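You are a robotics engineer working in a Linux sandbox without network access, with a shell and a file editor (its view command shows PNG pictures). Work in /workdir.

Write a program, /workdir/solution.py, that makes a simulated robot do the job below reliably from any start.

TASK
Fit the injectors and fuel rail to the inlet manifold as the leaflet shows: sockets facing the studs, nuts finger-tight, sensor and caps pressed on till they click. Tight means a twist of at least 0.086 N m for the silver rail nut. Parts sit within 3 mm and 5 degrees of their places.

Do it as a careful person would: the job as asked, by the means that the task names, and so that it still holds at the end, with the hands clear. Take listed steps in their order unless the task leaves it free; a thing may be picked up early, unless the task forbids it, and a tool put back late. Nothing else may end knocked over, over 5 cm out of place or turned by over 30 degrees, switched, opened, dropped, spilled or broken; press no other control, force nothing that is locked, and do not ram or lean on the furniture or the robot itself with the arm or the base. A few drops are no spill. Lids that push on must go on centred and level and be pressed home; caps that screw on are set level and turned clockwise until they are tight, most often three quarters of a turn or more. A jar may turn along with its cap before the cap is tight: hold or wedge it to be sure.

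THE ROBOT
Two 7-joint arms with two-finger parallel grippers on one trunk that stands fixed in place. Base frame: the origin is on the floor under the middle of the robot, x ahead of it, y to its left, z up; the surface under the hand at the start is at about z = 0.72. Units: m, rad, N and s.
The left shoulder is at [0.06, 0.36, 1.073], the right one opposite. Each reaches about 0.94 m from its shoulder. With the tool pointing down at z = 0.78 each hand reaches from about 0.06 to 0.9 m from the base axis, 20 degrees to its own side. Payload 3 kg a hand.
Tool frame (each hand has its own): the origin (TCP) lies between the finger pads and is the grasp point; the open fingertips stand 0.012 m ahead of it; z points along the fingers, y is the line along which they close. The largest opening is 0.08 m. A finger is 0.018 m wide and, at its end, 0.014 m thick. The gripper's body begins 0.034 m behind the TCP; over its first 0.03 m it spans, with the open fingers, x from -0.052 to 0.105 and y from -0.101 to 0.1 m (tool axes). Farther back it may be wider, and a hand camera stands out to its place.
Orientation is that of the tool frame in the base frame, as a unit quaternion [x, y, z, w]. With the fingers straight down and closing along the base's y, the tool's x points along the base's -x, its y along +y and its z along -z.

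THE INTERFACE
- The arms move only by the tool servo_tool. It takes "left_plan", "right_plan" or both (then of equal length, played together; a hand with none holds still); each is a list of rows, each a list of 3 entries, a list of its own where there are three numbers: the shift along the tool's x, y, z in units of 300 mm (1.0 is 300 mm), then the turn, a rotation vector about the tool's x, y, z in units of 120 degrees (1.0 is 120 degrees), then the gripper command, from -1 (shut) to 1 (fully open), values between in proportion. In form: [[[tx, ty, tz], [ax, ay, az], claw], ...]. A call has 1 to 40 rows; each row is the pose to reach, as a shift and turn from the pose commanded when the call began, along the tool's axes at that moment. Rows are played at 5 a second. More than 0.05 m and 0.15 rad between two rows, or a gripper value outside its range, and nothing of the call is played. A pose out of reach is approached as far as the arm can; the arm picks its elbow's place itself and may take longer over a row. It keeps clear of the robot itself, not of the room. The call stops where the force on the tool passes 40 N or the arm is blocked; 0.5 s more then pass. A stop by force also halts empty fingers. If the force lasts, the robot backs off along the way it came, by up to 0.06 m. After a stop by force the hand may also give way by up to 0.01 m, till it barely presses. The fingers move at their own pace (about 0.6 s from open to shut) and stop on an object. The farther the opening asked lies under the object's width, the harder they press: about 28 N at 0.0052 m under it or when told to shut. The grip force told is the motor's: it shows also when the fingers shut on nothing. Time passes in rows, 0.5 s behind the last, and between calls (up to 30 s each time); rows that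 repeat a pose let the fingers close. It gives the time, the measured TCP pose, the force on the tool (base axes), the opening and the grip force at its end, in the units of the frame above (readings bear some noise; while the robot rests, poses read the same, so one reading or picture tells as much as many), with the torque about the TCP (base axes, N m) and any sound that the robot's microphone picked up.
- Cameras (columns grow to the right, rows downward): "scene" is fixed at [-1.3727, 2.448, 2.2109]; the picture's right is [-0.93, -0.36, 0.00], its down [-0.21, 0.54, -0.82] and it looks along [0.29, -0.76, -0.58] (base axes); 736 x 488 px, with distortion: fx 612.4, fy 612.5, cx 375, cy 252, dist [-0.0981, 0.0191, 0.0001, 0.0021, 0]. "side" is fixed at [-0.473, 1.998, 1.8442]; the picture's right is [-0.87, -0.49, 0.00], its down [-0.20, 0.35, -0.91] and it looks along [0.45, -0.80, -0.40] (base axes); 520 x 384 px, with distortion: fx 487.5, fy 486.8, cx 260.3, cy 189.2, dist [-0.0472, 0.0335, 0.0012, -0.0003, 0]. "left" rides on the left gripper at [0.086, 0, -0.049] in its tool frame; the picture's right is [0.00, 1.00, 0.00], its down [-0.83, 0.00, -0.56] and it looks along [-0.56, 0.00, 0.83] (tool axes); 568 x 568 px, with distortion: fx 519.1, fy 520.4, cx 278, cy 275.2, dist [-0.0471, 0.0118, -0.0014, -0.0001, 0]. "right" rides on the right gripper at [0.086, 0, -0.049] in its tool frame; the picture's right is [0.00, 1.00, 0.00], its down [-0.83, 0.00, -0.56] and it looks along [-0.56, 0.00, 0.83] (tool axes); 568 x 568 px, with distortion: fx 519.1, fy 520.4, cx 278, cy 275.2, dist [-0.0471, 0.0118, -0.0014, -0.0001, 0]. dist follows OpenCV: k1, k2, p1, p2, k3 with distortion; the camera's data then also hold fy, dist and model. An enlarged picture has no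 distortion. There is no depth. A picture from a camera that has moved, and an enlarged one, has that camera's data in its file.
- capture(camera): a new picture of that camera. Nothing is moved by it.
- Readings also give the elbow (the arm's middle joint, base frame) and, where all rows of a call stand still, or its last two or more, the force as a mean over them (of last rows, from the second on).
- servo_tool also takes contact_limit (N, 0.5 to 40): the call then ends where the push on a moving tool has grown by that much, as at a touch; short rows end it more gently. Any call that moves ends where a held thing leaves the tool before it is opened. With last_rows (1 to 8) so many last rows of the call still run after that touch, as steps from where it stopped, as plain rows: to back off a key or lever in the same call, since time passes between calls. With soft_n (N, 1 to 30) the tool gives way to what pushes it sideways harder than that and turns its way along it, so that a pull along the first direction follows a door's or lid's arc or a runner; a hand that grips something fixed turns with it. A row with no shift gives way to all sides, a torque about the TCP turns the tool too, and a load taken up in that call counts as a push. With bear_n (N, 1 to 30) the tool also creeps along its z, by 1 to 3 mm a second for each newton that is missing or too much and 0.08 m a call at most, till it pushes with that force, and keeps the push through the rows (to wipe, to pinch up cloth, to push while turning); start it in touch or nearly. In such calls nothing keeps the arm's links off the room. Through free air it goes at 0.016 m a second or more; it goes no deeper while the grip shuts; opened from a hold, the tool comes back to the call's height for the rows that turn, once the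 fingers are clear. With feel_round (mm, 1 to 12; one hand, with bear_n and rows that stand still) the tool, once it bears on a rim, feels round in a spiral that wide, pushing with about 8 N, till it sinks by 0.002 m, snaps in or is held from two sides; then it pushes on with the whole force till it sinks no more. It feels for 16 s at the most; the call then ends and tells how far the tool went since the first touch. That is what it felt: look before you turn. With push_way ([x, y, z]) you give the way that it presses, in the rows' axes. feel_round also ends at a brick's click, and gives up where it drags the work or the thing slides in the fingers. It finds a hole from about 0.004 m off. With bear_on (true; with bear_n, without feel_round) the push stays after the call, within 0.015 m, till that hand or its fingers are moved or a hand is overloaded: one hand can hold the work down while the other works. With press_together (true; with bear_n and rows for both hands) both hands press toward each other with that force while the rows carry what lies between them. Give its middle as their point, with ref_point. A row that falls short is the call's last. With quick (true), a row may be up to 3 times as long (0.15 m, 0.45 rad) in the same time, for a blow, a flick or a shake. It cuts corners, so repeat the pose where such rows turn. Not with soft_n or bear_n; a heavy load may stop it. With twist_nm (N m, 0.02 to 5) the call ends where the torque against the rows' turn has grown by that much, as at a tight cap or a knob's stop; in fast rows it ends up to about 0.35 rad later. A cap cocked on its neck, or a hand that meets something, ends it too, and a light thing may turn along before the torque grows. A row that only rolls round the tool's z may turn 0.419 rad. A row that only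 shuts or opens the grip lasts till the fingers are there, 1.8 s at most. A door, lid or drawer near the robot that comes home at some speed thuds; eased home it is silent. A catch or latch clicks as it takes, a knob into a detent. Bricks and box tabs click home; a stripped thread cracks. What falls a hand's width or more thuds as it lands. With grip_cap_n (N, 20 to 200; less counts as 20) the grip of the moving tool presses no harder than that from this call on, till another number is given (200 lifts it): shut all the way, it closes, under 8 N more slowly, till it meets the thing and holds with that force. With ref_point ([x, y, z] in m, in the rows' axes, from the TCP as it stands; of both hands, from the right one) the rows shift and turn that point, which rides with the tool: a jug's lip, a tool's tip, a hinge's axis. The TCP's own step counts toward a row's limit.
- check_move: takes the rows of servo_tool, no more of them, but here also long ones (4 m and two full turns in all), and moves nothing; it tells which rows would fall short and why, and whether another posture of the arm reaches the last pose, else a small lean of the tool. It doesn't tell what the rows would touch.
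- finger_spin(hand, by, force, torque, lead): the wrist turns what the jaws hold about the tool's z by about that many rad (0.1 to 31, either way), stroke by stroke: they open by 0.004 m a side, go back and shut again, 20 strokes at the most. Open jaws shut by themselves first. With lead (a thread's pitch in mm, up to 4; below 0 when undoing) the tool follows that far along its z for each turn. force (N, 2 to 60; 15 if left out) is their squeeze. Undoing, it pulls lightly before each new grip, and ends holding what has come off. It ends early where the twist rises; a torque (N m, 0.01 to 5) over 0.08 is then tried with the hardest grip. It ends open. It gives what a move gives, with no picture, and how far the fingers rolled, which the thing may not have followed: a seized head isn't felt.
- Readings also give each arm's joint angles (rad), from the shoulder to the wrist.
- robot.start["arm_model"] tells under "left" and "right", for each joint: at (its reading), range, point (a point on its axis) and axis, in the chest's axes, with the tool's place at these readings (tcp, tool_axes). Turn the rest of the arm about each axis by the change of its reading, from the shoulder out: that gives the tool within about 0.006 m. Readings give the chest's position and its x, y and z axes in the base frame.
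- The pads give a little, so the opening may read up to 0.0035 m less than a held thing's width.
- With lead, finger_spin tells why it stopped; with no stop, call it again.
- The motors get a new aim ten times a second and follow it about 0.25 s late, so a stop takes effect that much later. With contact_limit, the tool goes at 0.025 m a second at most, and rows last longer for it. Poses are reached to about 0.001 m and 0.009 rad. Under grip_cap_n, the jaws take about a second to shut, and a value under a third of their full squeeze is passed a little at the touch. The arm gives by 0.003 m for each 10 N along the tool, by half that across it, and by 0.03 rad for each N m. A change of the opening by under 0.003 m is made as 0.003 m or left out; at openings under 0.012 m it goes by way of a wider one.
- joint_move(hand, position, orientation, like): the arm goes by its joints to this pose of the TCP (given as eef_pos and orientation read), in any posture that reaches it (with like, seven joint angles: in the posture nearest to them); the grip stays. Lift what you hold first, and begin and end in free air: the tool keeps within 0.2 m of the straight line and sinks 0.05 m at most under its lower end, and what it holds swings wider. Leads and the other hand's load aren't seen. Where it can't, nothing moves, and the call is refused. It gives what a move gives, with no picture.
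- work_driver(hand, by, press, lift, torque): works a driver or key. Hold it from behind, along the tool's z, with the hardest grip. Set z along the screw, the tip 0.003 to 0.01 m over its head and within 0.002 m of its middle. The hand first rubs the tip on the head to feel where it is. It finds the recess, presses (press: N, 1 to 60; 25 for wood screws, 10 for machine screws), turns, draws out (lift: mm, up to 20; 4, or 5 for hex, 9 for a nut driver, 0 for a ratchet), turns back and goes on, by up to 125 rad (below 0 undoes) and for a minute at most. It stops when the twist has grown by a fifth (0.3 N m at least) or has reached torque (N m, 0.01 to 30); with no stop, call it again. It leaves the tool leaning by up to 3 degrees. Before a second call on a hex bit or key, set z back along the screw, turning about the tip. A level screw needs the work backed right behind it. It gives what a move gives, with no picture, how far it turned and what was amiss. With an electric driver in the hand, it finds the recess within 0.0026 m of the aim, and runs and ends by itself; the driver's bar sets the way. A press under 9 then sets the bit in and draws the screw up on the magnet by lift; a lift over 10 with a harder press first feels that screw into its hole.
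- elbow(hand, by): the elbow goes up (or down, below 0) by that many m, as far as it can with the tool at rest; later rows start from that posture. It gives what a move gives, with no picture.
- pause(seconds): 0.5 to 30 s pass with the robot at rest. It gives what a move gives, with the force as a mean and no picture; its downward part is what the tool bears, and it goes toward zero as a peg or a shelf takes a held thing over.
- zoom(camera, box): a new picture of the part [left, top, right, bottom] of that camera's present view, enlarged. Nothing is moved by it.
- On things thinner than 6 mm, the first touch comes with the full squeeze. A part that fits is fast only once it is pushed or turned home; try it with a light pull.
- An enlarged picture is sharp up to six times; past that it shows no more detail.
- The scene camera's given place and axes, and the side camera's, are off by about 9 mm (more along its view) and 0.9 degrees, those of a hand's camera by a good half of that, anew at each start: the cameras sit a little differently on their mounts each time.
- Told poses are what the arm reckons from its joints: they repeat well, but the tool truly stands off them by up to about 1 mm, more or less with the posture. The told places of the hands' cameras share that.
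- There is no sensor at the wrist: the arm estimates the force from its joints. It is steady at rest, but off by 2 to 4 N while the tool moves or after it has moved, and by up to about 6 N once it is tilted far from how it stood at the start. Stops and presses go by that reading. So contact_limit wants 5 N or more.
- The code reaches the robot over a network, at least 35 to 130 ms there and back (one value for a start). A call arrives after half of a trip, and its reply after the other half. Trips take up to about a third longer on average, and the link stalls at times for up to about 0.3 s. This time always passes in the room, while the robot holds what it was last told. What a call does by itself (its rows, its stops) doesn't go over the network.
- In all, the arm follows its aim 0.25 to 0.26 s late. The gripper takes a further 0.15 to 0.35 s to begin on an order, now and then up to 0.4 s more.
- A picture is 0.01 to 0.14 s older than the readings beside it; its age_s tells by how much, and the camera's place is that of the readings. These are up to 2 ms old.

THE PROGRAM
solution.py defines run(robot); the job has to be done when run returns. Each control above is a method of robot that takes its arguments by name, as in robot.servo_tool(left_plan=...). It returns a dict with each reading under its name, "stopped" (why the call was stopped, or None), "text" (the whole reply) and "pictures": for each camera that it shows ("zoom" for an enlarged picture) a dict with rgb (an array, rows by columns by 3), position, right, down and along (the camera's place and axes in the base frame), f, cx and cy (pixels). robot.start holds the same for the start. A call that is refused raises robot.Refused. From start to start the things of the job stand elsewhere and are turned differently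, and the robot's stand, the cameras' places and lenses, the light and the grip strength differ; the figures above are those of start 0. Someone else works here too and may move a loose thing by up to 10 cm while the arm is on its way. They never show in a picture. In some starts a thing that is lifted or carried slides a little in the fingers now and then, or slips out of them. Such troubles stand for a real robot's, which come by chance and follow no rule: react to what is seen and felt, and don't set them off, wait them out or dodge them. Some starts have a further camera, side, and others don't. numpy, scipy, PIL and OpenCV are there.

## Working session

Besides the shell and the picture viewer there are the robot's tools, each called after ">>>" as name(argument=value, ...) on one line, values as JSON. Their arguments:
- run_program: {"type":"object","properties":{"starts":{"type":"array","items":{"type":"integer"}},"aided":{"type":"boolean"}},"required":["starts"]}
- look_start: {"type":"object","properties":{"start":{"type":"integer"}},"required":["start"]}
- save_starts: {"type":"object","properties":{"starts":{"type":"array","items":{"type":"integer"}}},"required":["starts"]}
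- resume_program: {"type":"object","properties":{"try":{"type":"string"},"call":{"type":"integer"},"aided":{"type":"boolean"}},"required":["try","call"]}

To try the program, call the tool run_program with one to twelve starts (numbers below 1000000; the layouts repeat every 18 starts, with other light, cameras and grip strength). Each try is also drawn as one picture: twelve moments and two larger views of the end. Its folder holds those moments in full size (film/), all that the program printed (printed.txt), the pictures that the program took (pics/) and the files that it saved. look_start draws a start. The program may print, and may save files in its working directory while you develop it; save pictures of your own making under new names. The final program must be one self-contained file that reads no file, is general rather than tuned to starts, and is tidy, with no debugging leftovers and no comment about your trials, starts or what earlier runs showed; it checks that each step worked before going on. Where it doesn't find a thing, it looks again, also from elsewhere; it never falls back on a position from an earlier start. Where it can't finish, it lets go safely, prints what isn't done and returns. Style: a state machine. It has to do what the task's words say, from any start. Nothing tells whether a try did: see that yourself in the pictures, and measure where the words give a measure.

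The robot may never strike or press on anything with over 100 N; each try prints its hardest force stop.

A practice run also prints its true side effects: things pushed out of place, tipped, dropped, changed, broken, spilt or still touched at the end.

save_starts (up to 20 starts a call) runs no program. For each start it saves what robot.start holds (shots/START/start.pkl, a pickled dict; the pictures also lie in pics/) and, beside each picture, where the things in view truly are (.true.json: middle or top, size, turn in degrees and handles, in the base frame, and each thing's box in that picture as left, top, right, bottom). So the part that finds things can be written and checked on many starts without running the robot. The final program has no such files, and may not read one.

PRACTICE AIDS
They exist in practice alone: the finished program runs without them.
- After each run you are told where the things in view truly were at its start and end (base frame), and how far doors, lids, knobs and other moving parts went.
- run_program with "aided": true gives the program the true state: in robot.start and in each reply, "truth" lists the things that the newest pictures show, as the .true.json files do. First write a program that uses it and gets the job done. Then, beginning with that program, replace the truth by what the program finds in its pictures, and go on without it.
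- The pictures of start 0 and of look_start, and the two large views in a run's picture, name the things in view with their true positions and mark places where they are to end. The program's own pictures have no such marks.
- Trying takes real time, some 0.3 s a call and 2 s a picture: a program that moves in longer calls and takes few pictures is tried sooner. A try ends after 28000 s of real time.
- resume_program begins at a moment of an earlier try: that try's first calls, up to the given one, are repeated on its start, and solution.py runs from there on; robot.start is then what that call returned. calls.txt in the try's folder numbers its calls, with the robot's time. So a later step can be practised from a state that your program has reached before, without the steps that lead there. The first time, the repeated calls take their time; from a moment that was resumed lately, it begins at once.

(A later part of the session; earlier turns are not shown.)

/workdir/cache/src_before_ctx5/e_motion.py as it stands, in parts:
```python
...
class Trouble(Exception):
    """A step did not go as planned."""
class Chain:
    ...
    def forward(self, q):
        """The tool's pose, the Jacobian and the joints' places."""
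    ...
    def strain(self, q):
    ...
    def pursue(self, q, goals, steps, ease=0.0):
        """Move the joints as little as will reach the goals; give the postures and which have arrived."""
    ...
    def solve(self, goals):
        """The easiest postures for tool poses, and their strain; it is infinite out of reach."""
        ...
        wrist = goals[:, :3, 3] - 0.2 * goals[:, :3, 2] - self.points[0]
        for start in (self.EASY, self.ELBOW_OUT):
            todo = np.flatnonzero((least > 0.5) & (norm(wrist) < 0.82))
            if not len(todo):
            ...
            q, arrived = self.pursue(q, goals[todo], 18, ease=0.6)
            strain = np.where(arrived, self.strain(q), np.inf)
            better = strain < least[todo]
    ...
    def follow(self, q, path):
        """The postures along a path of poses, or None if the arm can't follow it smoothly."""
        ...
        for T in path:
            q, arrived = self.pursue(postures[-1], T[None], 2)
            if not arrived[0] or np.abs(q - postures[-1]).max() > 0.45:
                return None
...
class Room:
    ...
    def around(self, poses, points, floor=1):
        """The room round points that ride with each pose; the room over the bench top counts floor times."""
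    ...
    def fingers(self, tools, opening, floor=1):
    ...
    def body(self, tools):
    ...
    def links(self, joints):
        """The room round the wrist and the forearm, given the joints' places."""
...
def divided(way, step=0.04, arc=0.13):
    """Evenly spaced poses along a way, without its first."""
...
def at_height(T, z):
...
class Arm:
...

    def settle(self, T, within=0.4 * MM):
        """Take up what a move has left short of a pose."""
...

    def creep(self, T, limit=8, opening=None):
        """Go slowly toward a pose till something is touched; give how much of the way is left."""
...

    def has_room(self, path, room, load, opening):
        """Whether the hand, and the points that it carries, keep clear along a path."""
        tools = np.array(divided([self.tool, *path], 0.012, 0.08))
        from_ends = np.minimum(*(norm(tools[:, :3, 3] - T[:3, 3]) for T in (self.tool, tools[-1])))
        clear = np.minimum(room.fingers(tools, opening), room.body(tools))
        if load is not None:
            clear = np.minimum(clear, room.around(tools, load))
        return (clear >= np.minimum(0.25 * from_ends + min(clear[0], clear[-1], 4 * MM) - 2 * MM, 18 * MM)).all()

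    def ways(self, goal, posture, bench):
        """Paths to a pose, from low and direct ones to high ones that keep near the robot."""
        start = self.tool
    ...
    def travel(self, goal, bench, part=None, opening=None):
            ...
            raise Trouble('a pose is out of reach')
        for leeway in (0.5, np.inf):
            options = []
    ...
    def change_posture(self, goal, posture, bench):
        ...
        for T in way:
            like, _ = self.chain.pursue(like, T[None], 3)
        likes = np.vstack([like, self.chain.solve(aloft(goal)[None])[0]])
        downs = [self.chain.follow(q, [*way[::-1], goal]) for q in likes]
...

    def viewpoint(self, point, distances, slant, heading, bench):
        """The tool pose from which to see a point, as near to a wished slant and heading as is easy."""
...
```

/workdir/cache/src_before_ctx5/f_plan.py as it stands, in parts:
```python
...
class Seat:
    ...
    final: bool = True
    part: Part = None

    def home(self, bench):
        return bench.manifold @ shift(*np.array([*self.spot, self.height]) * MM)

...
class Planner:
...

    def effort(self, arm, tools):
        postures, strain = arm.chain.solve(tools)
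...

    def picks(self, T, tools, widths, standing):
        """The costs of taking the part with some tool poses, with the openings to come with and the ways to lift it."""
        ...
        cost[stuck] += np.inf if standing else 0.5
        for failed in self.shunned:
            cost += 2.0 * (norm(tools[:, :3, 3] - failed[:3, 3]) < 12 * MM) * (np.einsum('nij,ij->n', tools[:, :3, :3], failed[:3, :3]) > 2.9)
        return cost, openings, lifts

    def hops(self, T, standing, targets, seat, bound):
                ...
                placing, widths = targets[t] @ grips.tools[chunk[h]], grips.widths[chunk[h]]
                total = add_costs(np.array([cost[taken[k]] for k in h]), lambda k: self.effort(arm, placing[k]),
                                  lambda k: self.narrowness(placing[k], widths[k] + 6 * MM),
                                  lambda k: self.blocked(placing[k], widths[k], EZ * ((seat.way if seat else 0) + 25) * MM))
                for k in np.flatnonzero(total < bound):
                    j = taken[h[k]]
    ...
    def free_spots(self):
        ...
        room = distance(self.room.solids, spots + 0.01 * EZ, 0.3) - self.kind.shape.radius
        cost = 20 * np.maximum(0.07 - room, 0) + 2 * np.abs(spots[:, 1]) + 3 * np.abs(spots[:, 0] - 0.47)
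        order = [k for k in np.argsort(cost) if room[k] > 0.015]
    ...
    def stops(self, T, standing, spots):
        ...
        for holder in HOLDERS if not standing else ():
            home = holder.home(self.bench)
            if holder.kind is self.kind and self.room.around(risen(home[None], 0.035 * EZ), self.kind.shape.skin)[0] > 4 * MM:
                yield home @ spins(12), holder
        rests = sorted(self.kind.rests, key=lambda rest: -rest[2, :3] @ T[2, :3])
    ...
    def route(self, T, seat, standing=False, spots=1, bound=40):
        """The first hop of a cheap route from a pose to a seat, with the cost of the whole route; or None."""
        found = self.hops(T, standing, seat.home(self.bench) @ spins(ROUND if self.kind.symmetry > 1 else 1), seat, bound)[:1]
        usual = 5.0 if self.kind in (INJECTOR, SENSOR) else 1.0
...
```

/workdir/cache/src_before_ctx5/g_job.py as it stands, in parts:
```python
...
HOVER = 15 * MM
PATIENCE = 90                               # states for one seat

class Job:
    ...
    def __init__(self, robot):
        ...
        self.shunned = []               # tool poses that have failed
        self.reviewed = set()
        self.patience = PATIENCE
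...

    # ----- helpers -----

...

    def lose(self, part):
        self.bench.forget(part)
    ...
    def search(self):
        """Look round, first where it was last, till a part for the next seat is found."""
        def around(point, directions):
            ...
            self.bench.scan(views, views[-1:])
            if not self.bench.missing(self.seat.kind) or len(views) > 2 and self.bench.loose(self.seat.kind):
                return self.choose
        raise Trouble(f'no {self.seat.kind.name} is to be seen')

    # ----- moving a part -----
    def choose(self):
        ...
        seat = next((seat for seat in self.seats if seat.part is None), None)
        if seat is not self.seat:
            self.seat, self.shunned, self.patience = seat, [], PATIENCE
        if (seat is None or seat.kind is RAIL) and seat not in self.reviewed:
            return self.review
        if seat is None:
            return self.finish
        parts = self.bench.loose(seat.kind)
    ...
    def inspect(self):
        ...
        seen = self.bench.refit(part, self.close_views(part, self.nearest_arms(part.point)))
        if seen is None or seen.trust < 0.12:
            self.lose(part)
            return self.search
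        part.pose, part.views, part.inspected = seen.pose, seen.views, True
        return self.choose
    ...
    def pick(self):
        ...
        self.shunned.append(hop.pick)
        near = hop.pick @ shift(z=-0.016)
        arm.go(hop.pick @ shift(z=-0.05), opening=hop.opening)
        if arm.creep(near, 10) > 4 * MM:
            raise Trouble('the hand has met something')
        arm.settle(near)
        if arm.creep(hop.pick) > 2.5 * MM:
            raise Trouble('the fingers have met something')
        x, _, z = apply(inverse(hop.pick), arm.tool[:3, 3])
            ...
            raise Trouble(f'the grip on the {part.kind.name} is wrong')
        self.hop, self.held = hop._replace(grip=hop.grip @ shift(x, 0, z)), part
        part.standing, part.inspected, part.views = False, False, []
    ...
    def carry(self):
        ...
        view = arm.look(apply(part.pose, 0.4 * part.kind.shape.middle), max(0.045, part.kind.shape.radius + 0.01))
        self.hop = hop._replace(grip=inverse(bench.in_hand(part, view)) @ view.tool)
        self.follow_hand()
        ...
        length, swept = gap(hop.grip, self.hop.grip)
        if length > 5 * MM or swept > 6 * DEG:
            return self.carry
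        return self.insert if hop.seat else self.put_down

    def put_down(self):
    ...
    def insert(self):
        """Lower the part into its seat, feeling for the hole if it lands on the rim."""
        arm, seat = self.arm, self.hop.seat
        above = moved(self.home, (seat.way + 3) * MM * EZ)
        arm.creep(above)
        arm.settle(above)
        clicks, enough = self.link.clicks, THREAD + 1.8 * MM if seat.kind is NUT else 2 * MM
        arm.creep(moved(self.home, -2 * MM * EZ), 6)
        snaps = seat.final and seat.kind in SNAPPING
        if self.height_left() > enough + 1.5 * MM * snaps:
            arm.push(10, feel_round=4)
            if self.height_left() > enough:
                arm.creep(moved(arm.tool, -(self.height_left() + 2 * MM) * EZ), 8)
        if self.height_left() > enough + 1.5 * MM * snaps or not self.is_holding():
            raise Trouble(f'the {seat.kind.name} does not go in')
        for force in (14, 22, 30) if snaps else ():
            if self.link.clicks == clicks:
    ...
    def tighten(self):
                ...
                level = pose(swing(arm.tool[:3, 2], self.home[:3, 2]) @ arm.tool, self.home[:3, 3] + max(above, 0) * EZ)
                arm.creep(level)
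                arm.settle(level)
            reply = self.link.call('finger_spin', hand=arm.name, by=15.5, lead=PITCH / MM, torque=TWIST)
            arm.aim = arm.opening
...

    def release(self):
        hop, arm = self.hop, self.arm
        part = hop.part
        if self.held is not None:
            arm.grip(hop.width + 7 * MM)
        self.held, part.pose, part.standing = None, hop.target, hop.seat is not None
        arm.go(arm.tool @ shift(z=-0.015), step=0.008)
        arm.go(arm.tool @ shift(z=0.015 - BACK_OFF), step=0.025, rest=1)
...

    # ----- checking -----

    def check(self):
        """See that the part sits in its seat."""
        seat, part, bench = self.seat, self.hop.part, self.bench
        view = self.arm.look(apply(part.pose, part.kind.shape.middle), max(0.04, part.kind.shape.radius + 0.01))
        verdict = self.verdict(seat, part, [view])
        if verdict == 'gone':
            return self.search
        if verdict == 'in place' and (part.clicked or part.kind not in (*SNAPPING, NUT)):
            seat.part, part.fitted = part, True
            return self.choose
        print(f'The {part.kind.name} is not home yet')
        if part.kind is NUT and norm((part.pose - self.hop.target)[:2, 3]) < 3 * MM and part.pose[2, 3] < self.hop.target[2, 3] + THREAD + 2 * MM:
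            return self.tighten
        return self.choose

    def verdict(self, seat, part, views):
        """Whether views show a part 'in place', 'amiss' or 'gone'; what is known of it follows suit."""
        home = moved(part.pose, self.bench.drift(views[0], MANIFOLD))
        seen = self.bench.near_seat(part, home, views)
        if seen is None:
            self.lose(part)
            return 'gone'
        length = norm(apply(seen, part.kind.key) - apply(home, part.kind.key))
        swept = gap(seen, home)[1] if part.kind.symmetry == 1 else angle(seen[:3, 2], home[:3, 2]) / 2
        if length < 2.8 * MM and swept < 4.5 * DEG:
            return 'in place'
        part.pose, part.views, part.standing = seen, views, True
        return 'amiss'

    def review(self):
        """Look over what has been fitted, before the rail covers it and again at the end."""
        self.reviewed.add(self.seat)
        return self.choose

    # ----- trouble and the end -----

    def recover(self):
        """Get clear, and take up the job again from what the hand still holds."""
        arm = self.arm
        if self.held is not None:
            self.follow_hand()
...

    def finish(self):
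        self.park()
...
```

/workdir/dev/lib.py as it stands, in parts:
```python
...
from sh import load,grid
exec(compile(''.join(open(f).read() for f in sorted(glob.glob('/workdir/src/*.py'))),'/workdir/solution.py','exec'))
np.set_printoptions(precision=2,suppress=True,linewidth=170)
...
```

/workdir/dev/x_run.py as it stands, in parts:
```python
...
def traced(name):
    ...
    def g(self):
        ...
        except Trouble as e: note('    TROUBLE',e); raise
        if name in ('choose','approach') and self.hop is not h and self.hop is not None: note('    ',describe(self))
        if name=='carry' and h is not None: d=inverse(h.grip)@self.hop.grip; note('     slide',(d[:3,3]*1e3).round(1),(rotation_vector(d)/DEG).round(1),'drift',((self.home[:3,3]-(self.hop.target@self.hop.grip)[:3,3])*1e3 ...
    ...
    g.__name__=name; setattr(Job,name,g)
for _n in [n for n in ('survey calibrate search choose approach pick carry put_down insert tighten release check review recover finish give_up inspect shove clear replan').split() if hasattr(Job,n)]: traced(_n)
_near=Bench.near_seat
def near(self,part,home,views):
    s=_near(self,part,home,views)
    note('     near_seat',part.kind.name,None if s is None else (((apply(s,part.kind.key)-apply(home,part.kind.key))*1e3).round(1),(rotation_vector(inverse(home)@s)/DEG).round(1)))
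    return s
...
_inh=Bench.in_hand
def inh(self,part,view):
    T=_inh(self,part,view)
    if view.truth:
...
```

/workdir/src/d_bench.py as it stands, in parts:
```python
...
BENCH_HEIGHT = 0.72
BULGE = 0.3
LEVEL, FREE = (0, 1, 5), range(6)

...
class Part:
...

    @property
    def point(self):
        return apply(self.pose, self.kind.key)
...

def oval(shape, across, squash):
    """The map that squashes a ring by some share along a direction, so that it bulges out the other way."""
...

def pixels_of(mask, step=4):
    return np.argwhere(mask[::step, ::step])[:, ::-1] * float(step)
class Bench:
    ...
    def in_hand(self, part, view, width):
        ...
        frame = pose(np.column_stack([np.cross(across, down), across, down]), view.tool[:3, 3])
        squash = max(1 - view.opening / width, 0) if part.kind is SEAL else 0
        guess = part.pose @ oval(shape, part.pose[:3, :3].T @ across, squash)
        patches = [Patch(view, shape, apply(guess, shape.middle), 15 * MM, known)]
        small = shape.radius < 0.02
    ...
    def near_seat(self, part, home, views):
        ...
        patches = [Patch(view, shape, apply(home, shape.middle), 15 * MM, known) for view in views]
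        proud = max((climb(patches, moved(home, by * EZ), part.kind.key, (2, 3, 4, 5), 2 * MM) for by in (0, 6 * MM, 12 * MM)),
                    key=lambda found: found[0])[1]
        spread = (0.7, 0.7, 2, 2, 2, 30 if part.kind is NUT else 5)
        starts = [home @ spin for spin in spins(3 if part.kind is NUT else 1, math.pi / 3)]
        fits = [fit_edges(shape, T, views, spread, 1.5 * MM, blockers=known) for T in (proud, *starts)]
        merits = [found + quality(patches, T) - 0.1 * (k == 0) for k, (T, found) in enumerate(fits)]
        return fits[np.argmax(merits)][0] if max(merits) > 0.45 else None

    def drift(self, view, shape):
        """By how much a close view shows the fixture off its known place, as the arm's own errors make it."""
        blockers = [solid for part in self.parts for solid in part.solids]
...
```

```bash
cd /workdir && python3 - <<'EOF'
s=open('src/d_bench.py').read()
a=s.index('def oval'); b=s.index('def pixels_of')
s=s[:a]+s[b:]
s=s.replace('\nBULGE = 0.3','').replace('''        squash = max(1 - view.opening / width, 0) if part.kind is SEAL else 0
        guess = part.pose @ oval(shape, part.pose[:3, :3].T @ across, squash)
''','''        squash = min(view.opening / width, 1) if part.kind is SEAL else 1
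        guess = view.tool @ np.diag([1, squash, 1, 1]) @ inverse(view.tool) @ part.pose
''')
open('src/d_bench.py','w').write(s)
EOF
cd dev; python3 t_inhand.py 016_start26 016_start34 | cut -c1-150 | grep -v seal | head -30; ./tr.sh 016_start26 0 200 | cut -c1-260 | sed -n '1,60p'
```

```text
016_start26 45 31 injector guess err [ 0.4 -0.5 -0.1] fit err [ 0.1 -0.3  0.2] tilt true 0 fit 0.6 yaw -32.0 fit 58.1
016_start26 51 33 injector guess err [-0.8 -0.2  0.7] fit err [-0.5 -0.3 -1.2] tilt true 3 fit 3.7 yaw -90.0 fit 0.4
016_start26 58 36 injector guess err [ 0.5 -1.   0.4] fit err [ 1.3 -0.6 -0. ] tilt true 1 fit 0.2 yaw 29.0 fit 118.6
016_start26 100 50 injector guess err [-0.9  0.  -0. ] fit err [-0.8  0.1 -0.3] tilt true 1 fit 0.9 yaw -91.0 fit -1.1
016_start26 110 53 injector guess err [0.  0.2 0.7] fit err [ 0.  -0.8  0. ] tilt true 0 fit 0.4 yaw -91.0 fit -1.3
016_start26 117 56 spacer guess err [-1.6 -0.6  0.5] fit err [-1.  -0.5  0. ] tilt true 1 fit 0.5 yaw 73.0 fit 15.0
016_start26 124 59 spacer guess err [-0.3 -0.3  1.1] fit err [-0.5 -0.3  0.4] tilt true 1 fit 0.8 yaw 53.0 fit -15.2
016_start26 133 62 fuel rai guess err [-0.4 -0.5  0.7] fit err [-0.6 -0.2  0.1] tilt true 0 fit 0.3 yaw -90.0 fit -0.5
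016_start26 146 67 rail nut guess err [-0.3 -0.5 -1.3] fit err [-1.1 -0.9  0.4] tilt true 0 fit 1.4 yaw 120.0 fit 30.3
016_start26 154 70 rail nut guess err [-0.   0.  -0.6] fit err [-0.1 -0.1 -0. ] tilt true 0 fit 0.3 yaw -165.0 fit 105.2
016_start26 162 73 red cap guess err [-1.4 -0.3  0.9] fit err [-1.3 -0.4  0.4] tilt true 0 fit 1.9 yaw -162.0 fit -14.7
016_start26 169 76 yellow c guess err [-0.7  0.6  0.2] fit err [-1.5  1.   0.1] tilt true 1 fit 1.2 yaw 54.0 fit -14.9
016_start26 176 79 air sens guess err [0.4 0.3 2.1] fit err [-0.1 -0.8  3.2] tilt true 0 fit 2.2 yaw 59.0 fit 149.7
016_start26 182 81 air sens guess err [1.8 0.5 1.6] fit err [1.5 0.5 0.9] tilt true 1 fit 2.2 yaw -89.0 fit 0.7
016_start34 42 38 injector guess err [-0.5  0.3 -0.3] fit err [ 0.4 -0.4 -0.4] tilt true 0 fit 0.4 yaw -30.0 fit 60.4
016_start34 48 40 injector guess err [-1.6 -0.1  1.8] fit err [-0.7 -0.1  0.3] tilt true 0 fit 0.6 yaw -90.0 fit -0.1
016_start34 76 50 injector guess err [-0.4  0.2  0.8] fit err [-0.5  0.4 -0.4] tilt true 1 fit 1.7 yaw -90.0 fit -0.2
016_start34 83 53 injector guess err [-1.6  0.7 -0.3] fit err [-0.7  0.1 -0.3] tilt true 0 fit 0.7 yaw -30.0 fit 60.2
016_start34 89 55 injector guess err [-1.7  0.7  1.5] fit err [-0.4  0.8  0.2] tilt true 0 fit 0.4 yaw -90.0 fit 0.2
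[0] t0 c0 p0 survey
[1] t19 c17 p8 calibrate | missing {} | cpu 20.1
[2] t53 c38 p16 choose | r seal at [-109 -68 6] -> SEAT c3.2 th0 pick0 tip7 w19+14
[3] t53 c38 p16 approach | refit (([-0. , -0.3, -0.1]), '26 deg', 'trust 0.68') | r seal at [-109 -68 6] -> SEAT c3.2 th0 pick0 tip7 w19+14
[4] t78 c41 p17 pick
[5] t88 c48 p17 carry | in_hand truth-guess [-0.4 -0.7 1. ] truth-fit [-0.8 -1. -0.5] tilt 2 fit 1 yaw 51.0 | slide [0.5 -0.3 1.5] [0.1 -0.7 -0. ] drift [0.4 0.1 -0.1] open 15.6
[6] t91 c50 p18 insert | 55 row 2 (right hand): touch; the commanded pose now l | left 0.6
[7] t96 c55 p18 release
[8] t100 c58 p18 check | near_seat seal (([0.2, 0.2, -0.1]), ([0.1, 0.2, -0. ]))
[9] t100 c59 p19 choose | l seal at [-155 173 6] -> SEAT c3.2 th0 pick0 tip7 w19+14
[10] t100 c59 p19 approach | refit (([0.6, -0.5, 0.3]), '6 deg', 'trust 0.79') | l seal at [-154 172 7] -> SEAT c3.2 th0 pick0 tip7 w19+14
[11] t107 c62 p20 pick
[12] t118 c70 p20 carry | in_hand truth-guess [-0.9 0.1 0.5] truth-fit [-8.6 -0.2 4.3] tilt 1 fit 36 yaw 157.0 | slide [-4.1 -0.2 -5. ] [0.4 36.5 -0.1] drift [0.2 0.1 0.6] open 15.4
[13] t121 c72 p21 carry | in_hand truth-guess [-4.1 -0.4 8.8] truth-fit [-4.1 -0.5 8.7] tilt 36 fit 0 yaw 152.0 | slide [0.1 -0.1 0.1] [0.1 -0.4 0. ] drift [0.4 0.3 0.2] open 15.4
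[14] t124 c74 p22 insert | left -2.3
[15] t129 c79 p22 release
[16] t132 c82 p22 check | near_seat seal (([0.2, 0.2, 1.1]), ([-0.3, 0.3, -0. ]))
[17] t132 c83 p23 choose | l seal at [-40 172 6] -> SEAT c3.6 th0 pick0 tip7 w19+14
[18] t132 c83 p23 approach | refit (([0.1, -0.4, 0.2]), '4 deg', 'trust 0.59') | l seal at [-40 172 7] -> SEAT c3.4 th0 pick0 tip7 w19+14
[19] t136 c85 p24 pick
[20] t147 c93 p24 carry | in_hand truth-guess [-0.4 -0.3 0.9] truth-fit [-1. -0.2 -0. ] tilt 0 fit 0 yaw 11.0 | slide [0.6 0.3 0.9] [-0.1 0. -0. ] drift [0.1 0.2 0.5] open 15.6
[21] t151 c95 p25 insert | 100 row 2 (left hand): touch | left -0.2
[22] t157 c100 p25 release
[23] t160 c103 p25 check | near_seat seal (([-0.3, 0.3, -0. ]), ([0., 0., 0.]))
[24] t160 c104 p26 choose | l injector at [220 286 8] -> spot[0.45 0.24] c10.4 th90 pick2 tip33 w17+14
[25] t160 c104 p26 approach | refit (([0.1, 0.3, 0.4]), '1 deg', 'trust 0.37') | l injector at [220 286 9] -> spot[0.45 0.24] c1.6 th90 pick2 tip33 w17+14
[26] t168 c106 p27 pick
[27] t178 c114 p27 carry | REFUSED joint_move was refused: it found no way there; nothing moved | TROUBLE joint_move was refused: it found no way there; nothing moved
[28] t181 c115 p27 recover
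[29] t183 c116 p27 carry | REFUSED joint_move was refused: it found no way there; nothing moved | TROUBLE joint_move was refused: it found no way there; nothing moved
[30] t184 c117 p27 recover
[31] t186 c118 p27 carry | REFUSED joint_move was refused: it found no way there; nothing moved | TROUBLE joint_move was refused: it found no way there; nothing moved
[32] t188 c119 p27 recover
[33] t190 c120 p27 carry | in_hand truth-guess [-1.1 0.5 -0.6] truth-fit [-0.7 0.4 -0.2] tilt 92 fit 92 yaw -78.0 | slide [-0.6 -0.3 -0. ] [-1. 2. -0.1] drift [0. 0. 0.] open 16.1
[34] t199 c124 p28 put_down | 125 row 4 (left hand): touch
[35] t200 c125 p28 release
[36] t204 c128 p28 choose | l injector at [-178 160 9] -> holder(35, 215) c5.6 th80 pick11 tip55 w30+14
[37] t204 c128 p28 approach | TROUBLE there is no free way
[38] t210 c131 p28 recover
[39] t213 c132 p28 choose | l injector at [180 401 8] -> holder(35, 270) c6.7 th80 pick11 tip55 w30+8
[40] t213 c132 p28 approach | refit None
[41] t226 c136 p29 search | missing {}
[42] t230 c138 p30 choose | l injector at [263 402 9] -> holder(35, 215) c5.6 th80 pick11 tip55 w30+14
[43] t230 c138 p30 approach | refit (([-0.8, -0.3, 0.1]), '0 deg', 'trust 0.45') | l injector at [262 402 9] -> holder(35, 215) c2.9 th80 pick11 tip55 w30+14
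[44] t237 c140 p31 pick
[45] t248 c148 p31 carry | in_hand truth-guess [0.5 -0.5 -0. ] truth-fit [0.7 -0.7 0.5] tilt 0 fit 2 yaw -32.0 | slide [0.3 0.1 -0.2] [-0.2 1.8 -0.1] drift [0. 0. 0.] open 29.2
[46] t252 c150 p32 insert | 152 row 3 (left hand): touch | left -0.8
[47] t274 c153 p32 release
[48] t278 c156 p32 choose | l injector at [35 215 59] -> SEAT c0.9 th12 pick12 tip47 w17+14
[49] t278 c156 p32 approach | refit (([0.3, 1.5, -1.1]), '5 deg', 'trust 0.32') | l injector at [35 216 58] -> SEAT c0.7 th0 pick3 tip47 w17+14
[50] t284 c158 p33 pick
[51] t295 c166 p33 carry | in_hand truth-guess [-0.7 -0.1 0.7] truth-fit [-0.6 -0.3 -0.8] tilt 3 fit 3 yaw -90.0 | slide [-1. -0.1 1.9] [0.1 3.2 0.1] drift [0.1 0.1 0.8] open 16.3
[52] t298 c168 p34 insert | left -0.2
[53] t304 c173 p34 release
[54] t307 c176 p34 check | near_seat injector (([0.9, -0. , -1.4]), ([-0. , 1.7, 0.1]))
[55] t307 c177 p35 choose | l injector at [-187 0 8] -> holder(35, 270) c7.0 th80 pick11 tip55 w30+8
[56] t307 c177 p35 approach | refit (([0. , -0.5, 0.1]), '0 deg', 'trust 0.42') | l injector at [-187 0 9] -> holder(35, 270) c3.5 th80 pick11 tip55 w30+14
[57] t317 c181 p36 pick
[58] t328 c189 p36 carry | in_hand truth-guess [0.5 -0.9 0.4] truth-fit [1.8 -0.2 0.5] tilt 1 fit 2 yaw 29.0 | slide [0.1 0. 1. ] [-0.3 1.7 -0.1] drift [-0.9 0. -0.4] open 29.4
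[59] t334 c191 p37 insert | 196 row 6 (left hand): touch | left 0.4
```

```bash
cd /workdir && cat > dev/ed.py <<'EOF'
def sub(f,a,b):
    f='/workdir/src/'+f if '/' not in f else f
    s=open(f).read(); assert s.count(a)==1,(f,a,s.count(a)); open(f,'w').write(s.replace(a,b))
def span(f,start,end,new):
    f='/workdir/src/'+f if '/' not in f else f
    s=open(f).read(); assert s.count(start)==1,(f,start,s.count(start)); a=s.index(start); b=s.index(end,a+1) if end else len(s)
    open(f,'w').write(s[:a]+new+s[b:])
EOF
PYTHONPATH=dev python3 - <<'EOF'
from ed import *
E='e_motion.py'
sub(E,"for start in (self.EASY, self.ELBOW_OUT):\n            todo = np.flatnonzero((least > 0.5) &","for start, toll in ((self.EASY, 0), (self.ELBOW_OUT, 0.6)):\n            todo = np.flatnonzero((least > 0.5 + toll) &")
sub(E,"strain = np.where(arrived, self.strain(q), np.inf)","strain = np.where(arrived, self.strain(q) + toll, np.inf)")
sub(E,"T[None], 2)\n            if not arrived[0] or np.abs(q - postures[-1]).max() > 0.45:","T[None], 3)\n            if not arrived[0] or np.abs(q - postures[-1]).max() > 0.8:")
span(E,"    def settle(","    def creep(","")
span(E,"    def has_room(","    def ways(",'''    def has_room(self, path, room, load, opening):
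        """Whether the hand, and the points that it carries, keep clear along a path."""
        tools = np.array(divided([self.tool, *path], 0.012, 0.08))
        clear = np.minimum(room.fingers(tools, opening), room.body(tools))
        if load is not None:
            clear = np.minimum(clear, room.around(tools, load))
        leaving = 0.25 * norm(tools[:, :3, 3] - self.tool[:3, 3]) + min(clear[0], 4 * MM)
        arriving = 0.25 * norm(tools[:, :3, 3] - tools[-1, :3, 3]) + np.clip(clear[-1], 1 * MM, 4 * MM)
        return (clear >= np.minimum(np.minimum(leaving, arriving), 20 * MM) - 2 * MM).all()

''')
span(E,"        for leeway in (0.5, np.inf):","    def viewpoint(",'''        for leeway in (0.8, np.inf):
            options = []
            for path in self.ways(goal, posture, bench):
                postures = self.chain.follow(self.joints, path) if self.has_room(path, room, load, width) else None
                if postures is not None and room.links(self.chain.forward(postures)[2]).min() > 0:
                    options.append((self.chain.strain(postures[-1:])[0] - strain, path))
                    if options[-1][0] < 0.5 or len(options) > 3:
                        break
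            excess, path = min(options, key=lambda option: option[0], default=(np.inf, None))
            if excess < leeway:
                if stopped := self.play(path + path[-1:], opening):
                    raise Trouble(stopped)
                if gap(self.tool, goal)[0] < 0.012 and gap(self.tool, goal)[1] < 0.05:
                    return
            if leeway < np.inf:
                self.change_posture(goal, posture, bench, room, load)
        raise Trouble('there is no free way')

    def change_posture(self, goal, posture, bench, room, load):
        """Rise, and go by the joints to a place above a pose, in the posture that suits it."""
        def aloft(T):
            return pose(T, (np.clip(T[0, 3], 0.42, 0.62), T[1, 3], max(T[2, 3], bench.height + 0.28)))
        ups = [[self.tool @ shift(z=-back), at_height(self.tool @ shift(z=-back), bench.height + 0.2), aloft(self.tool)]
               for back in (0, 0.04, 0.1)]
        up = next((way for way in ups if self.has_room(way, room, load, self.opening)), None)
        if up is None:
            return
        if stopped := self.go(*up):
            raise Trouble(stopped)
        way, like = divided([goal, aloft(goal)]), posture[None]
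        for T in way:
            like, _ = self.chain.pursue(like, T[None], 3)
        likes = np.vstack([like, self.chain.solve(aloft(goal)[None])[0]])
        downs = [self.chain.follow(q, [*way[::-1], goal]) for q in likes]
        like = likes[np.argmin([np.inf if down is None else self.chain.strain(down).max() for down in downs])]
        if not self.take_posture(like):
            postures = np.linspace(self.joints, like, 13)
            tools, _, joints = self.chain.forward(postures)
            if (room.links(joints).min() > 0.02 and tools[:, 2, 3].min() > bench.height + 0.18
                    and self.has_room(list(tools[1:]), room, load, self.opening)):
                all(self.take_posture(q) for q in postures[3::3])

    def take_posture(self, q):
        """Go to a posture by the joints; give whether the robot has found a way."""
        T = self.chain.forward(q[None])[0][0]
        try:
            reply = self.link.call('joint_move', hand=self.name, position=T[:3, 3].tolist(), like=q.tolist(),
                                   orientation=Rotation.from_matrix(T[:3, :3]).as_quat().tolist())
        except Trouble:
            return False
        if reply['stopped']:
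            raise Trouble(reply['stopped'])
        return True

''')
F='f_plan.py'
sub(F,"    part: Part = None\n","    part: Part = None\n    effort: int = 0         # how many states have been spent on it\n    redone: bool = False\n")
sub(F,'''        for failed in self.shunned:
            cost += 2.0 * (norm(tools[:, :3, 3] - failed[:3, 3]) < 12 * MM) * (np.einsum('nij,ij->n', tools[:, :3, :3], failed[:3, :3]) > 2.9)
        return cost, openings, lifts
''','''        return cost + self.shyness(tools), openings, lifts

    def placings(self, arm, tools, widths, seat, cost):
        """The costs of bringing the part down and letting go of it with some tool poses, added to those given."""
        return add_costs(cost + self.shyness(tools), lambda k: self.effort(arm, tools[k]),
                         lambda k: self.narrowness(tools[k], widths[k] + 6 * MM),
                         lambda k: self.blocked(tools[k], widths[k], EZ * ((seat.way if seat else 0) + 25) * MM))
''')
sub(F,'''    def picks(self''','''    def shyness(self, tools):
        """A cost for each time that a pose much like one of these has failed."""
        return sum(2.5 * (norm(tools[:, :3, 3] - failed[:3, 3]) < 12 * MM) * (np.einsum('nij,ij->n', tools[:, :3, :3], failed[:3, :3]) > 2.9)
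                   for failed in self.shunned)

    def picks(self''')
sub(F,'''                total = add_costs(np.array([cost[taken[k]] for k in h]), lambda k: self.effort(arm, placing[k]),
                                  lambda k: self.narrowness(placing[k], widths[k] + 6 * MM),
                                  lambda k: self.blocked(placing[k], widths[k], EZ * ((seat.way if seat else 0) + 25) * MM))
''','''                total = self.placings(arm, placing, widths, seat, np.array([cost[taken[k]] for k in h]))
''')
sub(F,"3 * np.abs(spots[:, 0] - 0.47)","3 * np.abs(spots[:, 0] - 0.51)")
sub(F,"found = self.hops(T, standing, seat.home(self.bench) @ spins(ROUND if self.kind.symmetry > 1 else 1), seat, bound)[:1]","found = self.hops(T, standing, seat.targets(self.bench), seat, bound)[:1]")
sub(F,"    @property\n    def shape(self):",'''    def targets(self, bench):
        """The poses that the part may have in it."""
        return self.home(bench) @ spins(12 if not self.final else ROUND if self.kind.symmetry > 1 else 1)

    @property
    def shape(self):''')
sub(F,'''            home = holder.home(self.bench)
            if holder.kind is self.kind and self.room.around(risen(home[None], 0.035 * EZ), self.kind.shape.skin)[0] > 4 * MM:
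                yield home @ spins(12), holder''','''            above = risen(holder.home(self.bench)[None], 0.035 * EZ)
            if holder.kind is self.kind and self.room.around(above, self.kind.shape.skin)[0] > 4 * MM:
                yield holder.targets(self.bench), holder''')
open('/workdir/src/'+F,'a').write('''

    def onward(self, hop, seat):
        """For a part that is already held: the hop to a seat, if one is given and will do, or to a stop; or None."""
        options = [(seat.targets(self.bench), seat)] if seat else []
        found = []
        for targets, where in options + list(self.stops(self.part.pose, False, 1)):
            tools = targets @ hop.grip
            possible = (np.abs(tools[:, 2, 1]) < 0.4) & (tools[:, 2, 2] < (-0.99 if where and self.kind is NUT else -0.1))
            cost = 0.15 * norm(rotation_vector(inverse(hop.arm.tool) @ tools)) + (8 if not where else 0 if where.final else 5)
            cost = self.placings(hop.arm, tools, np.full(len(tools), hop.width), where, np.where(possible, cost, np.inf))
            found += [hop._replace(target=T, seat=where, cost=c) for T, c in zip(targets, cost) if np.isfinite(c)]
        return min(found, key=lambda hop: hop.cost, default=None)
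''')
D='d_bench.py'
span(D,"        proud = max((climb(","    def drift(",'''        proud = max((climb(patches, moved(home, by * EZ), part.kind.key, (2, 3, 4, 5), 2 * MM) for by in (0, 6 * MM, 12 * MM)),
                    key=lambda found: found[0])[1]
        spread = (0.7, 0.7, 2, 2, 2, 30 if part.kind is NUT else 5)
        starts = [home @ spin for spin in spins(3 if part.kind is NUT else 1, math.pi / 3)]
        fits = [fit_edges(shape, T, views, spread, 1.5 * MM, blockers=known) for T in (proud, *starts)]
        sunk = [apply(home, shape.middle)[2] - apply(T, shape.middle)[2] > 3 * MM for T, _ in fits]
        merits = [found + quality(patches, T) - 0.1 * (k == 0) - 0.3 * sunk[k] for k, (T, found) in enumerate(fits)]
        return fits[np.argmax(merits)][0] if max(merits) > 0.45 else None

''')
G='g_job.py'
sub(G,"PATIENCE = 90                               # states for one seat","PATIENCE = 120                              # states for one seat")
span(G,"        self.reviewed = set()","    # ----- helpers",'''        self.misses = 0                 # how often the held part has not got to its place
        self.review_due = False

    def run(self):
        state = self.survey
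        while state is not None:
            seat = self.seat or self.seats[-1]
            seat.effort += 1
            try:
                state = state() if seat.effort < PATIENCE else self.give_up()
            except Trouble as trouble:
                print(f'Trouble in {state.__name__}: {trouble}')
                seat.effort += 3
                state = self.recover

''')
sub(G,'''            if not self.bench.missing(self.seat.kind) or len(views) > 2 and self.bench.loose(self.seat.kind):
                return self.choose
        raise Trouble(f'no {self.seat.kind.name} is to be seen')
''','''            if not self.bench.missing(self.seat.kind):
                break
        if not self.bench.loose(self.seat.kind):
            self.seat.effort += PATIENCE // 4
            print(f'No {self.seat.kind.name} is to be seen')
        return self.choose
''')
sub(G,'''"""Look round, first where it was last, till a part for the next seat is found."""''','''"""Look round, first where a lost part was last, till all parts of the next seat's kind are found."""''')
span(G,"        if seat is not self.seat:","        if seat is None:\n",'''        if seat is not self.seat:
            self.seat, self.shunned, self.review_due = seat, [], seat is None or seat.kind is RAIL
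        if self.review_due:
            return self.review
''')
sub(G,"        if seen is None or seen.trust < 0.12:\n            self.lose(part)\n            return self.search\n        part.pose","        if seen is None or seen.trust < 0.05:\n            self.lose(part)\n            return self.search\n        part.pose")
sub(G,"seen.trust < 0.12","seen.trust < 0.05")
sub(G,'''        near = hop.pick @ shift(z=-0.016)
        arm.go(hop.pick @ shift(z=-0.05), opening=hop.opening)
        if arm.creep(near, 10) > 4 * MM:
            raise Trouble('the hand has met something')
        arm.settle(near)
        if arm.creep(hop.pick) > 2.5 * MM:
''','''        arm.go(hop.pick @ shift(z=-0.05), opening=hop.opening)
        if arm.creep(hop.pick @ shift(z=-0.016), 10) > 4 * MM or arm.creep(hop.pick) > 2.5 * MM:
''')
sub(G,"self.hop, self.held = hop._replace(grip=hop.grip @ shift(x, 0, z)), part","self.hop, self.held, self.misses = hop._replace(grip=hop.grip @ shift(x, 0, z)), part, 0")
sub(G,"bench.in_hand(part, view)","bench.in_hand(part, view, hop.width)")
sub(G,'''        if length > 5 * MM or swept > 6 * DEG:
            return self.carry
        return self.insert if hop.seat else self.put_down
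''','''        if length > 5 * MM or swept > 6 * DEG or (hop.seat and not self.planner(part).fits(arm, self.home, hop.width)):
            self.misses += 0.5
            return self.replan
        return self.insert if hop.seat else self.put_down

    def replan(self):
        """Find where the held part can go with the grip that it has; after two misses, put it down."""
        self.follow_hand()
        self.review_due |= self.misses >= 2
        hop = self.planner(self.held).onward(self.hop, self.seat if self.misses < 2 else None)
        if hop is None or self.misses > 5:
            return self.set_aside
        self.hop = hop
        return self.carry

    def set_aside(self):
        """Lower the held part onto a free spot as it is, and look for it there."""
        arm, part = self.arm, self.held
        low = apply(part.pose, part.kind.shape.corners)[:, 2].min()
        spot = self.planner(part).free_spots()[0]
        arm.travel(pose(arm.tool, spot + (arm.tool[2, 3] - low + 0.06) * EZ), self.bench, part)
        arm.creep(moved(arm.tool, -0.07 * EZ), 6)
        self.follow_hand()
        self.let_go()
        self.lose(part)
        return self.search
''')
span(G,"        arm, seat = self.arm, self.hop.seat\n        above","        for force in (14",'''        arm, seat = self.arm, self.hop.seat
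        snaps, clicks = seat.final and seat.kind in SNAPPING, self.link.clicks
        enough = THREAD + 1.8 * MM if seat.kind is NUT else 3.5 * MM if snaps else 1.8 * MM
        arm.creep(moved(self.home, (seat.way + 3) * MM * EZ))
        for limit in (7, 13):
            if self.height_left() > enough:
                arm.creep(moved(self.home, -2 * MM * EZ), limit)
        if self.height_left() > enough:
            arm.push(10, feel_round=4)
        if self.height_left() > enough:
            arm.creep(moved(arm.tool, -(self.height_left() + 2 * MM) * EZ), 8)
        if self.height_left() > enough or not self.is_holding():
            raise Trouble(f'the {seat.kind.name} does not go in')
''')
sub(G,"                arm.creep(level)\n                arm.settle(level)\n","                arm.creep(level)\n")
span(G,"    def release(self):","    # ----- checking",'''    def release(self):
        hop = self.hop
        self.let_go()
        hop.part.pose, hop.part.standing = hop.target, hop.seat is not None
        return self.check if hop.seat and hop.seat.final else self.choose

''')
sub(G,"    def lose(self, part):",'''    def let_go(self):
        arm = self.arm
        if self.held is not None:
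            arm.grip(self.hop.width + 7 * MM)
        self.held = None
        arm.go(arm.tool @ shift(z=-0.015), step=0.008)
        arm.go(arm.tool @ shift(z=0.015 - BACK_OFF), step=0.025, rest=1)

    def lose(self, part):''')
span(G,"    def check(self):","    def finish(",'''    def check(self):
        """See that the part sits in its seat."""
        seat, part = self.seat, self.hop.part
        view = self.arm.look(apply(part.pose, part.kind.shape.middle), max(0.04, part.kind.shape.radius + 0.01))
        if self.sits(seat, part, [view]) and (part.clicked or part.kind not in (*SNAPPING, NUT)):
            seat.part, part.fitted = part, True
            return self.choose
        print(f'The {part.kind.name} is not home yet')
        if part not in self.bench.parts:
            return self.search
        x, y, z = part.pose[:3, 3] - self.hop.target[:3, 3]
        return self.retighten if part.kind is NUT and math.hypot(x, y) < 3 * MM and z < THREAD + 2 * MM else self.choose

    def retighten(self):
        """Come back to a nut that has taken its thread but isn't tight."""
        arm, hop = self.arm, self.hop
        self.home = hop.target @ hop.grip
        arm.travel(self.home @ shift(z=-BACK_OFF), self.bench, opening=hop.width + 10 * MM)
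        return self.tighten

    def sits(self, seat, part, views):
        """Whether a part sits in its seat; in doubt it is looked at closely. If not, what is known of it follows suit."""
        bench = self.bench
        for close, most, steepest in ((False, 1.2 * MM * len(views), 2.5 * DEG), (True, 2.5 * MM, 4 * DEG)):
            views = self.close_views(part, self.nearest_arms(part.point)) + views if close else views
            home = moved(seat.home(bench), bench.drift(views[0], MANIFOLD))
            seen = bench.near_seat(part, home, views)
            if seen is not None:
                swept = gap(seen, home)[1] if part.kind.symmetry == 1 else angle(seen[:3, 2], home[:3, 2]) / 1.5
                if norm(apply(seen, part.kind.key) - apply(home, part.kind.key)) < most and swept < steepest:
                    return True
        if seen is None:
            self.lose(part)
        else:
            part.pose, part.views, part.standing, part.inspected = seen, views, True, True
        return False

    def review(self):
        """Look over the fitted parts that nothing sits on yet, and take back those that aren't in their seats."""
        done = [seat for seat in self.seats if seat.part is not None]
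        seats = [seat for seat in done if not seat.redone and not any(later.covers(seat) for later in done)]
        middle, views = apply(self.bench.manifold, (0, 0, 0.1)), {seat: [] for seat in seats}
        for _ in self.views_of(middle, self.nearest_arms(middle), ((30, 50), (30, -50)) if seats else ()):
            for seat in seats:
                views[seat].append(self.arm.look(seat.part.point, seat.kind.shape.radius + 0.03))
        self.review_due = False
        for seat in seats:
            if not self.sits(seat, seat.part, views[seat]):
                print(f'The {seat.kind.name} has not stayed in its place')
                seat.part.fitted, seat.part, seat.redone = False, None, True
        return self.choose

    # ----- trouble and the end -----

    def recover(self):
        """Get clear, and take up the job again from what the hand still holds."""
        arm, hop, low = self.arm, self.hop, self.arm.tool[2, 3] < self.bench.height + 0.22
        if self.held is not None:
            self.follow_hand()
            if self.is_holding():
                self.misses += 1
                self.shunned.append(hop.target @ hop.grip)
                if not low or arm.creep(moved(arm.tool, 0.04 * EZ), 15) < 0.03:
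                    return self.replan
                self.follow_hand()
                seated = gap(self.held.pose, hop.target)[0] < 0.02
                self.hop = hop._replace(target=self.held.pose, seat=hop.seat if seated else None)
                return self.release
            self.lose(self.held)
            self.sought = arm.tool[:3, 3] * (1, 1, 0) + self.bench.height * EZ
        if low:
            arm.creep(arm.tool @ shift(z=-0.05), 15)
        if self.views is not None:
            return self.survey
        self.bench.scan([arm.look()])
        return self.choose if self.sought is None else self.search

''')
sub(F,"    @property\n    def shape(self):",'''    def covers(self, other):
        """Whether a part in it sits on one in another seat."""
        return (self.kind, other.kind) in ((RAIL, INJECTOR), (RAIL, SPACER), (NUT, RAIL)) or (
            (self.kind, other.kind) == (INJECTOR, SEAL) and self.spot == other.spot)

    @property
    def shape(self):''')
sub(F,"    def effort(self, arm",'''    def fits(self, arm, tool, width):
        """Whether the hand can stand in a pose at all."""
        tools = tool[None]
        return min(self.room.body(tools)[0], self.room.fingers(tools, width)[0]) > 0 and np.isfinite(self.effort(arm, tools)[0])

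    def effort(self, arm''')
X='/workdir/dev/x_run.py'
sub(X,"def inh(self,part,view):\n    T=_inh(self,part,view)","def inh(self,part,view,w):\n    T=_inh(self,part,view,w)")
sub(X,"shove clear replan'","shove clear replan set_aside retighten'")
sub(X,"if name in ('choose','approach') and","if name in ('choose','approach','replan') and")
sub(X,"note('     near_seat',part.kind.name,","note('     near_seat',len(views),part.kind.name,")
EOF
./build.sh dev/x_run.py && python3 -m pyflakes solution.py 2>&1 | head; cd dev; python3 t_plan.py "[2,3,8,13,15,16,6,1,4,7,10,14]" q | cut -c1-220
```

```text
python3.13: No module named pyflakes
fuel rail 63 0.2; injector 5046 3.0; seal 351 0.0; red cap 362 0.0; yellow cap 362 0.0; air sensor 1180 0.2; spacer 296 0.0; rail nut 282 0.1; 
== start 2 [0.68 0.08]
  seal     [183. 211.   6.] 0.2s l SEAT c5.1 th12 pick12 tip7 m14 yaw-180
  air sens [-58. 339.  11.] 1.9s l spot[0.48 0.01] c10.6 th80 pick10 tip21 m14 yaw-45 | l holder(35, 405) c6.4 th63 pick27 tip24 m14 yaw120 | l SEAT c1.6 th0 pick0 tip18 m14 yaw-180
== start 3 [0.58 0.08]
  rail nut [  86. -173.    6.] 0.5s r spot[0.43 0.  ] c6.6 th12 pick12 tip5 m14 yaw-0 | l SEAT c1.6 th0 pick0 tip3 m14 yaw0
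  air sens [-44. 199.  11.] 1.5s l spot[ 0.53 -0.15] c10.8 th105 pick15 tip26 m14 yaw45 | l holder(35, 405) c6.3 th63 pick27 tip24 m14 yaw60 | l SEAT c1.7 th0 pick0 tip18 m14 yaw-180
== start 8 [0.58 0.08]
  injector [220. 286.   8.] 2.8s l spot[0.44 0.07] c11.1 th90 pick2 tip38 m14 yaw41 | l holder(35, 215) c6.2 th80 pick11 tip55 m14 yaw150 | l SEAT c0.9 th0 pick0 tip53 m14 yaw0
== start 13 [0.58 0.13]
  injector [-99.   7.   9.] 4.1s r spot[ 0.37 -0.04] c11.1 th105 pick15 tip29 m14 yaw-48 | l holder(35, 270) c5.8 th80 pick11 tip58 m14 yaw150 | l SEAT c0.8 th12 pick12 tip47 m14 yaw0
  air sens [-18. 266.  11.] 1.2s l spot[ 0.51 -0.11] c11.8 th90 pick0 tip22 m8 yaw-45 | l holder(35, 405) c6.4 th63 pick27 tip24 m14 yaw90 | l SEAT c1.7 th0 pick0 tip18 m14 yaw-180
== start 15 [ 0.63 -0.17]
  injector [151.  73.   9.] 2.4s r spot[ 0.43 -0.05] c11.0 th80 pick10 tip27 m14 yaw86 | r holder(35, 215) c5.6 th80 pick11 tip55 m14 yaw150 | r SEAT c0.7 th0 pick0 tip47 m14 yaw-0
  air sens [117. 338.  10.] 2.3s l spot[ 0.48 -0.08] c11.2 th90 pick0 tip22 m14 yaw-0 | l holder(35, 405) c7.0 th63 pick27 tip24 m14 yaw60 | l SEAT c1.8 th0 pick0 tip18 m14 yaw180
== start 16 [0.63 0.08]
== start 6 [0.63 0.08]
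== start 1 [ 0.58 -0.02]
  injector [167. 159.   9.] 3.6s l spot[0.4  0.01] c12.1 th90 pick11 tip56 m14 yaw-4 | l holder(35, 215) c6.3 th80 pick11 tip58 m14 yaw180 | l SEAT c0.9 th0 pick0 tip50 m14 yaw-90
  air sens [-190.  360.   11.] 2.2s l spot[0.41 0.01] c10.7 th120 pick30 tip27 m14 yaw45 | l holder(35, 405) c6.2 th63 pick27 tip24 m14 yaw60 | l SEAT c1.7 th0 pick0 tip18 m14 yaw180
== start 4 [0.58 0.18]
  injector [ -4. 149.   9.] 2.2s l spot[ 0.45 -0.12] c11.4 th90 pick11 tip56 m14 yaw-94 | l holder(35, 215) c5.6 th80 pick11 tip55 m14 yaw150 | l SEAT c0.9 th0 pick0 tip53 m14 yaw-0
== start 7 [0.63 0.03]
  injector [ 18. 152.   9.] 2.2s l spot[ 0.45 -0.12] c11.7 th90 pick11 tip56 m14 yaw-94 | l holder(35, 215) c5.9 th80 pick11 tip55 m14 yaw150 | l SEAT c0.8 th0 pick0 tip53 m14 yaw0
== start 10 [0.58 0.03]
  injector [ 19. 146.   9.] 3.5s l spot[0.44 0.03] c11.9 th90 pick11 tip56 m14 yaw-49 | l holder(35, 270) c6.0 th80 pick11 tip55 m14 yaw150 | l SEAT c0.8 th12 pick12 tip47 m14 yaw0
  injector [-24. 248.   8.] 5.4s l spot[0.55 0.2 ] c11.9 th105 pick15 tip34 m8 yaw-48 | l holder(35, 215) c6.5 th80 pick11 tip55 m14 yaw150 | l SEAT c0.9 th0 pick0 tip53 m14 yaw0
== start 14 [0.63 0.13]
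  seal     [257. 321.   6.] 2.1s l spot[ 0.52 -0.08] c8.3 th36 pick36 tip9 m14 yaw-135 | l SEAT c2.9 th0 pick0 tip7 m14 yaw0
  injector [ 27. 147.   9.] 2.4s l spot[ 0.54 -0.12] c11.2 th90 pick4 tip56 m14 yaw-94 | l holder(35, 215) c5.3 th80 pick11 tip55 m14 yaw150 | l SEAT c0.8 th0 pick0 tip53 m14 yaw0
```

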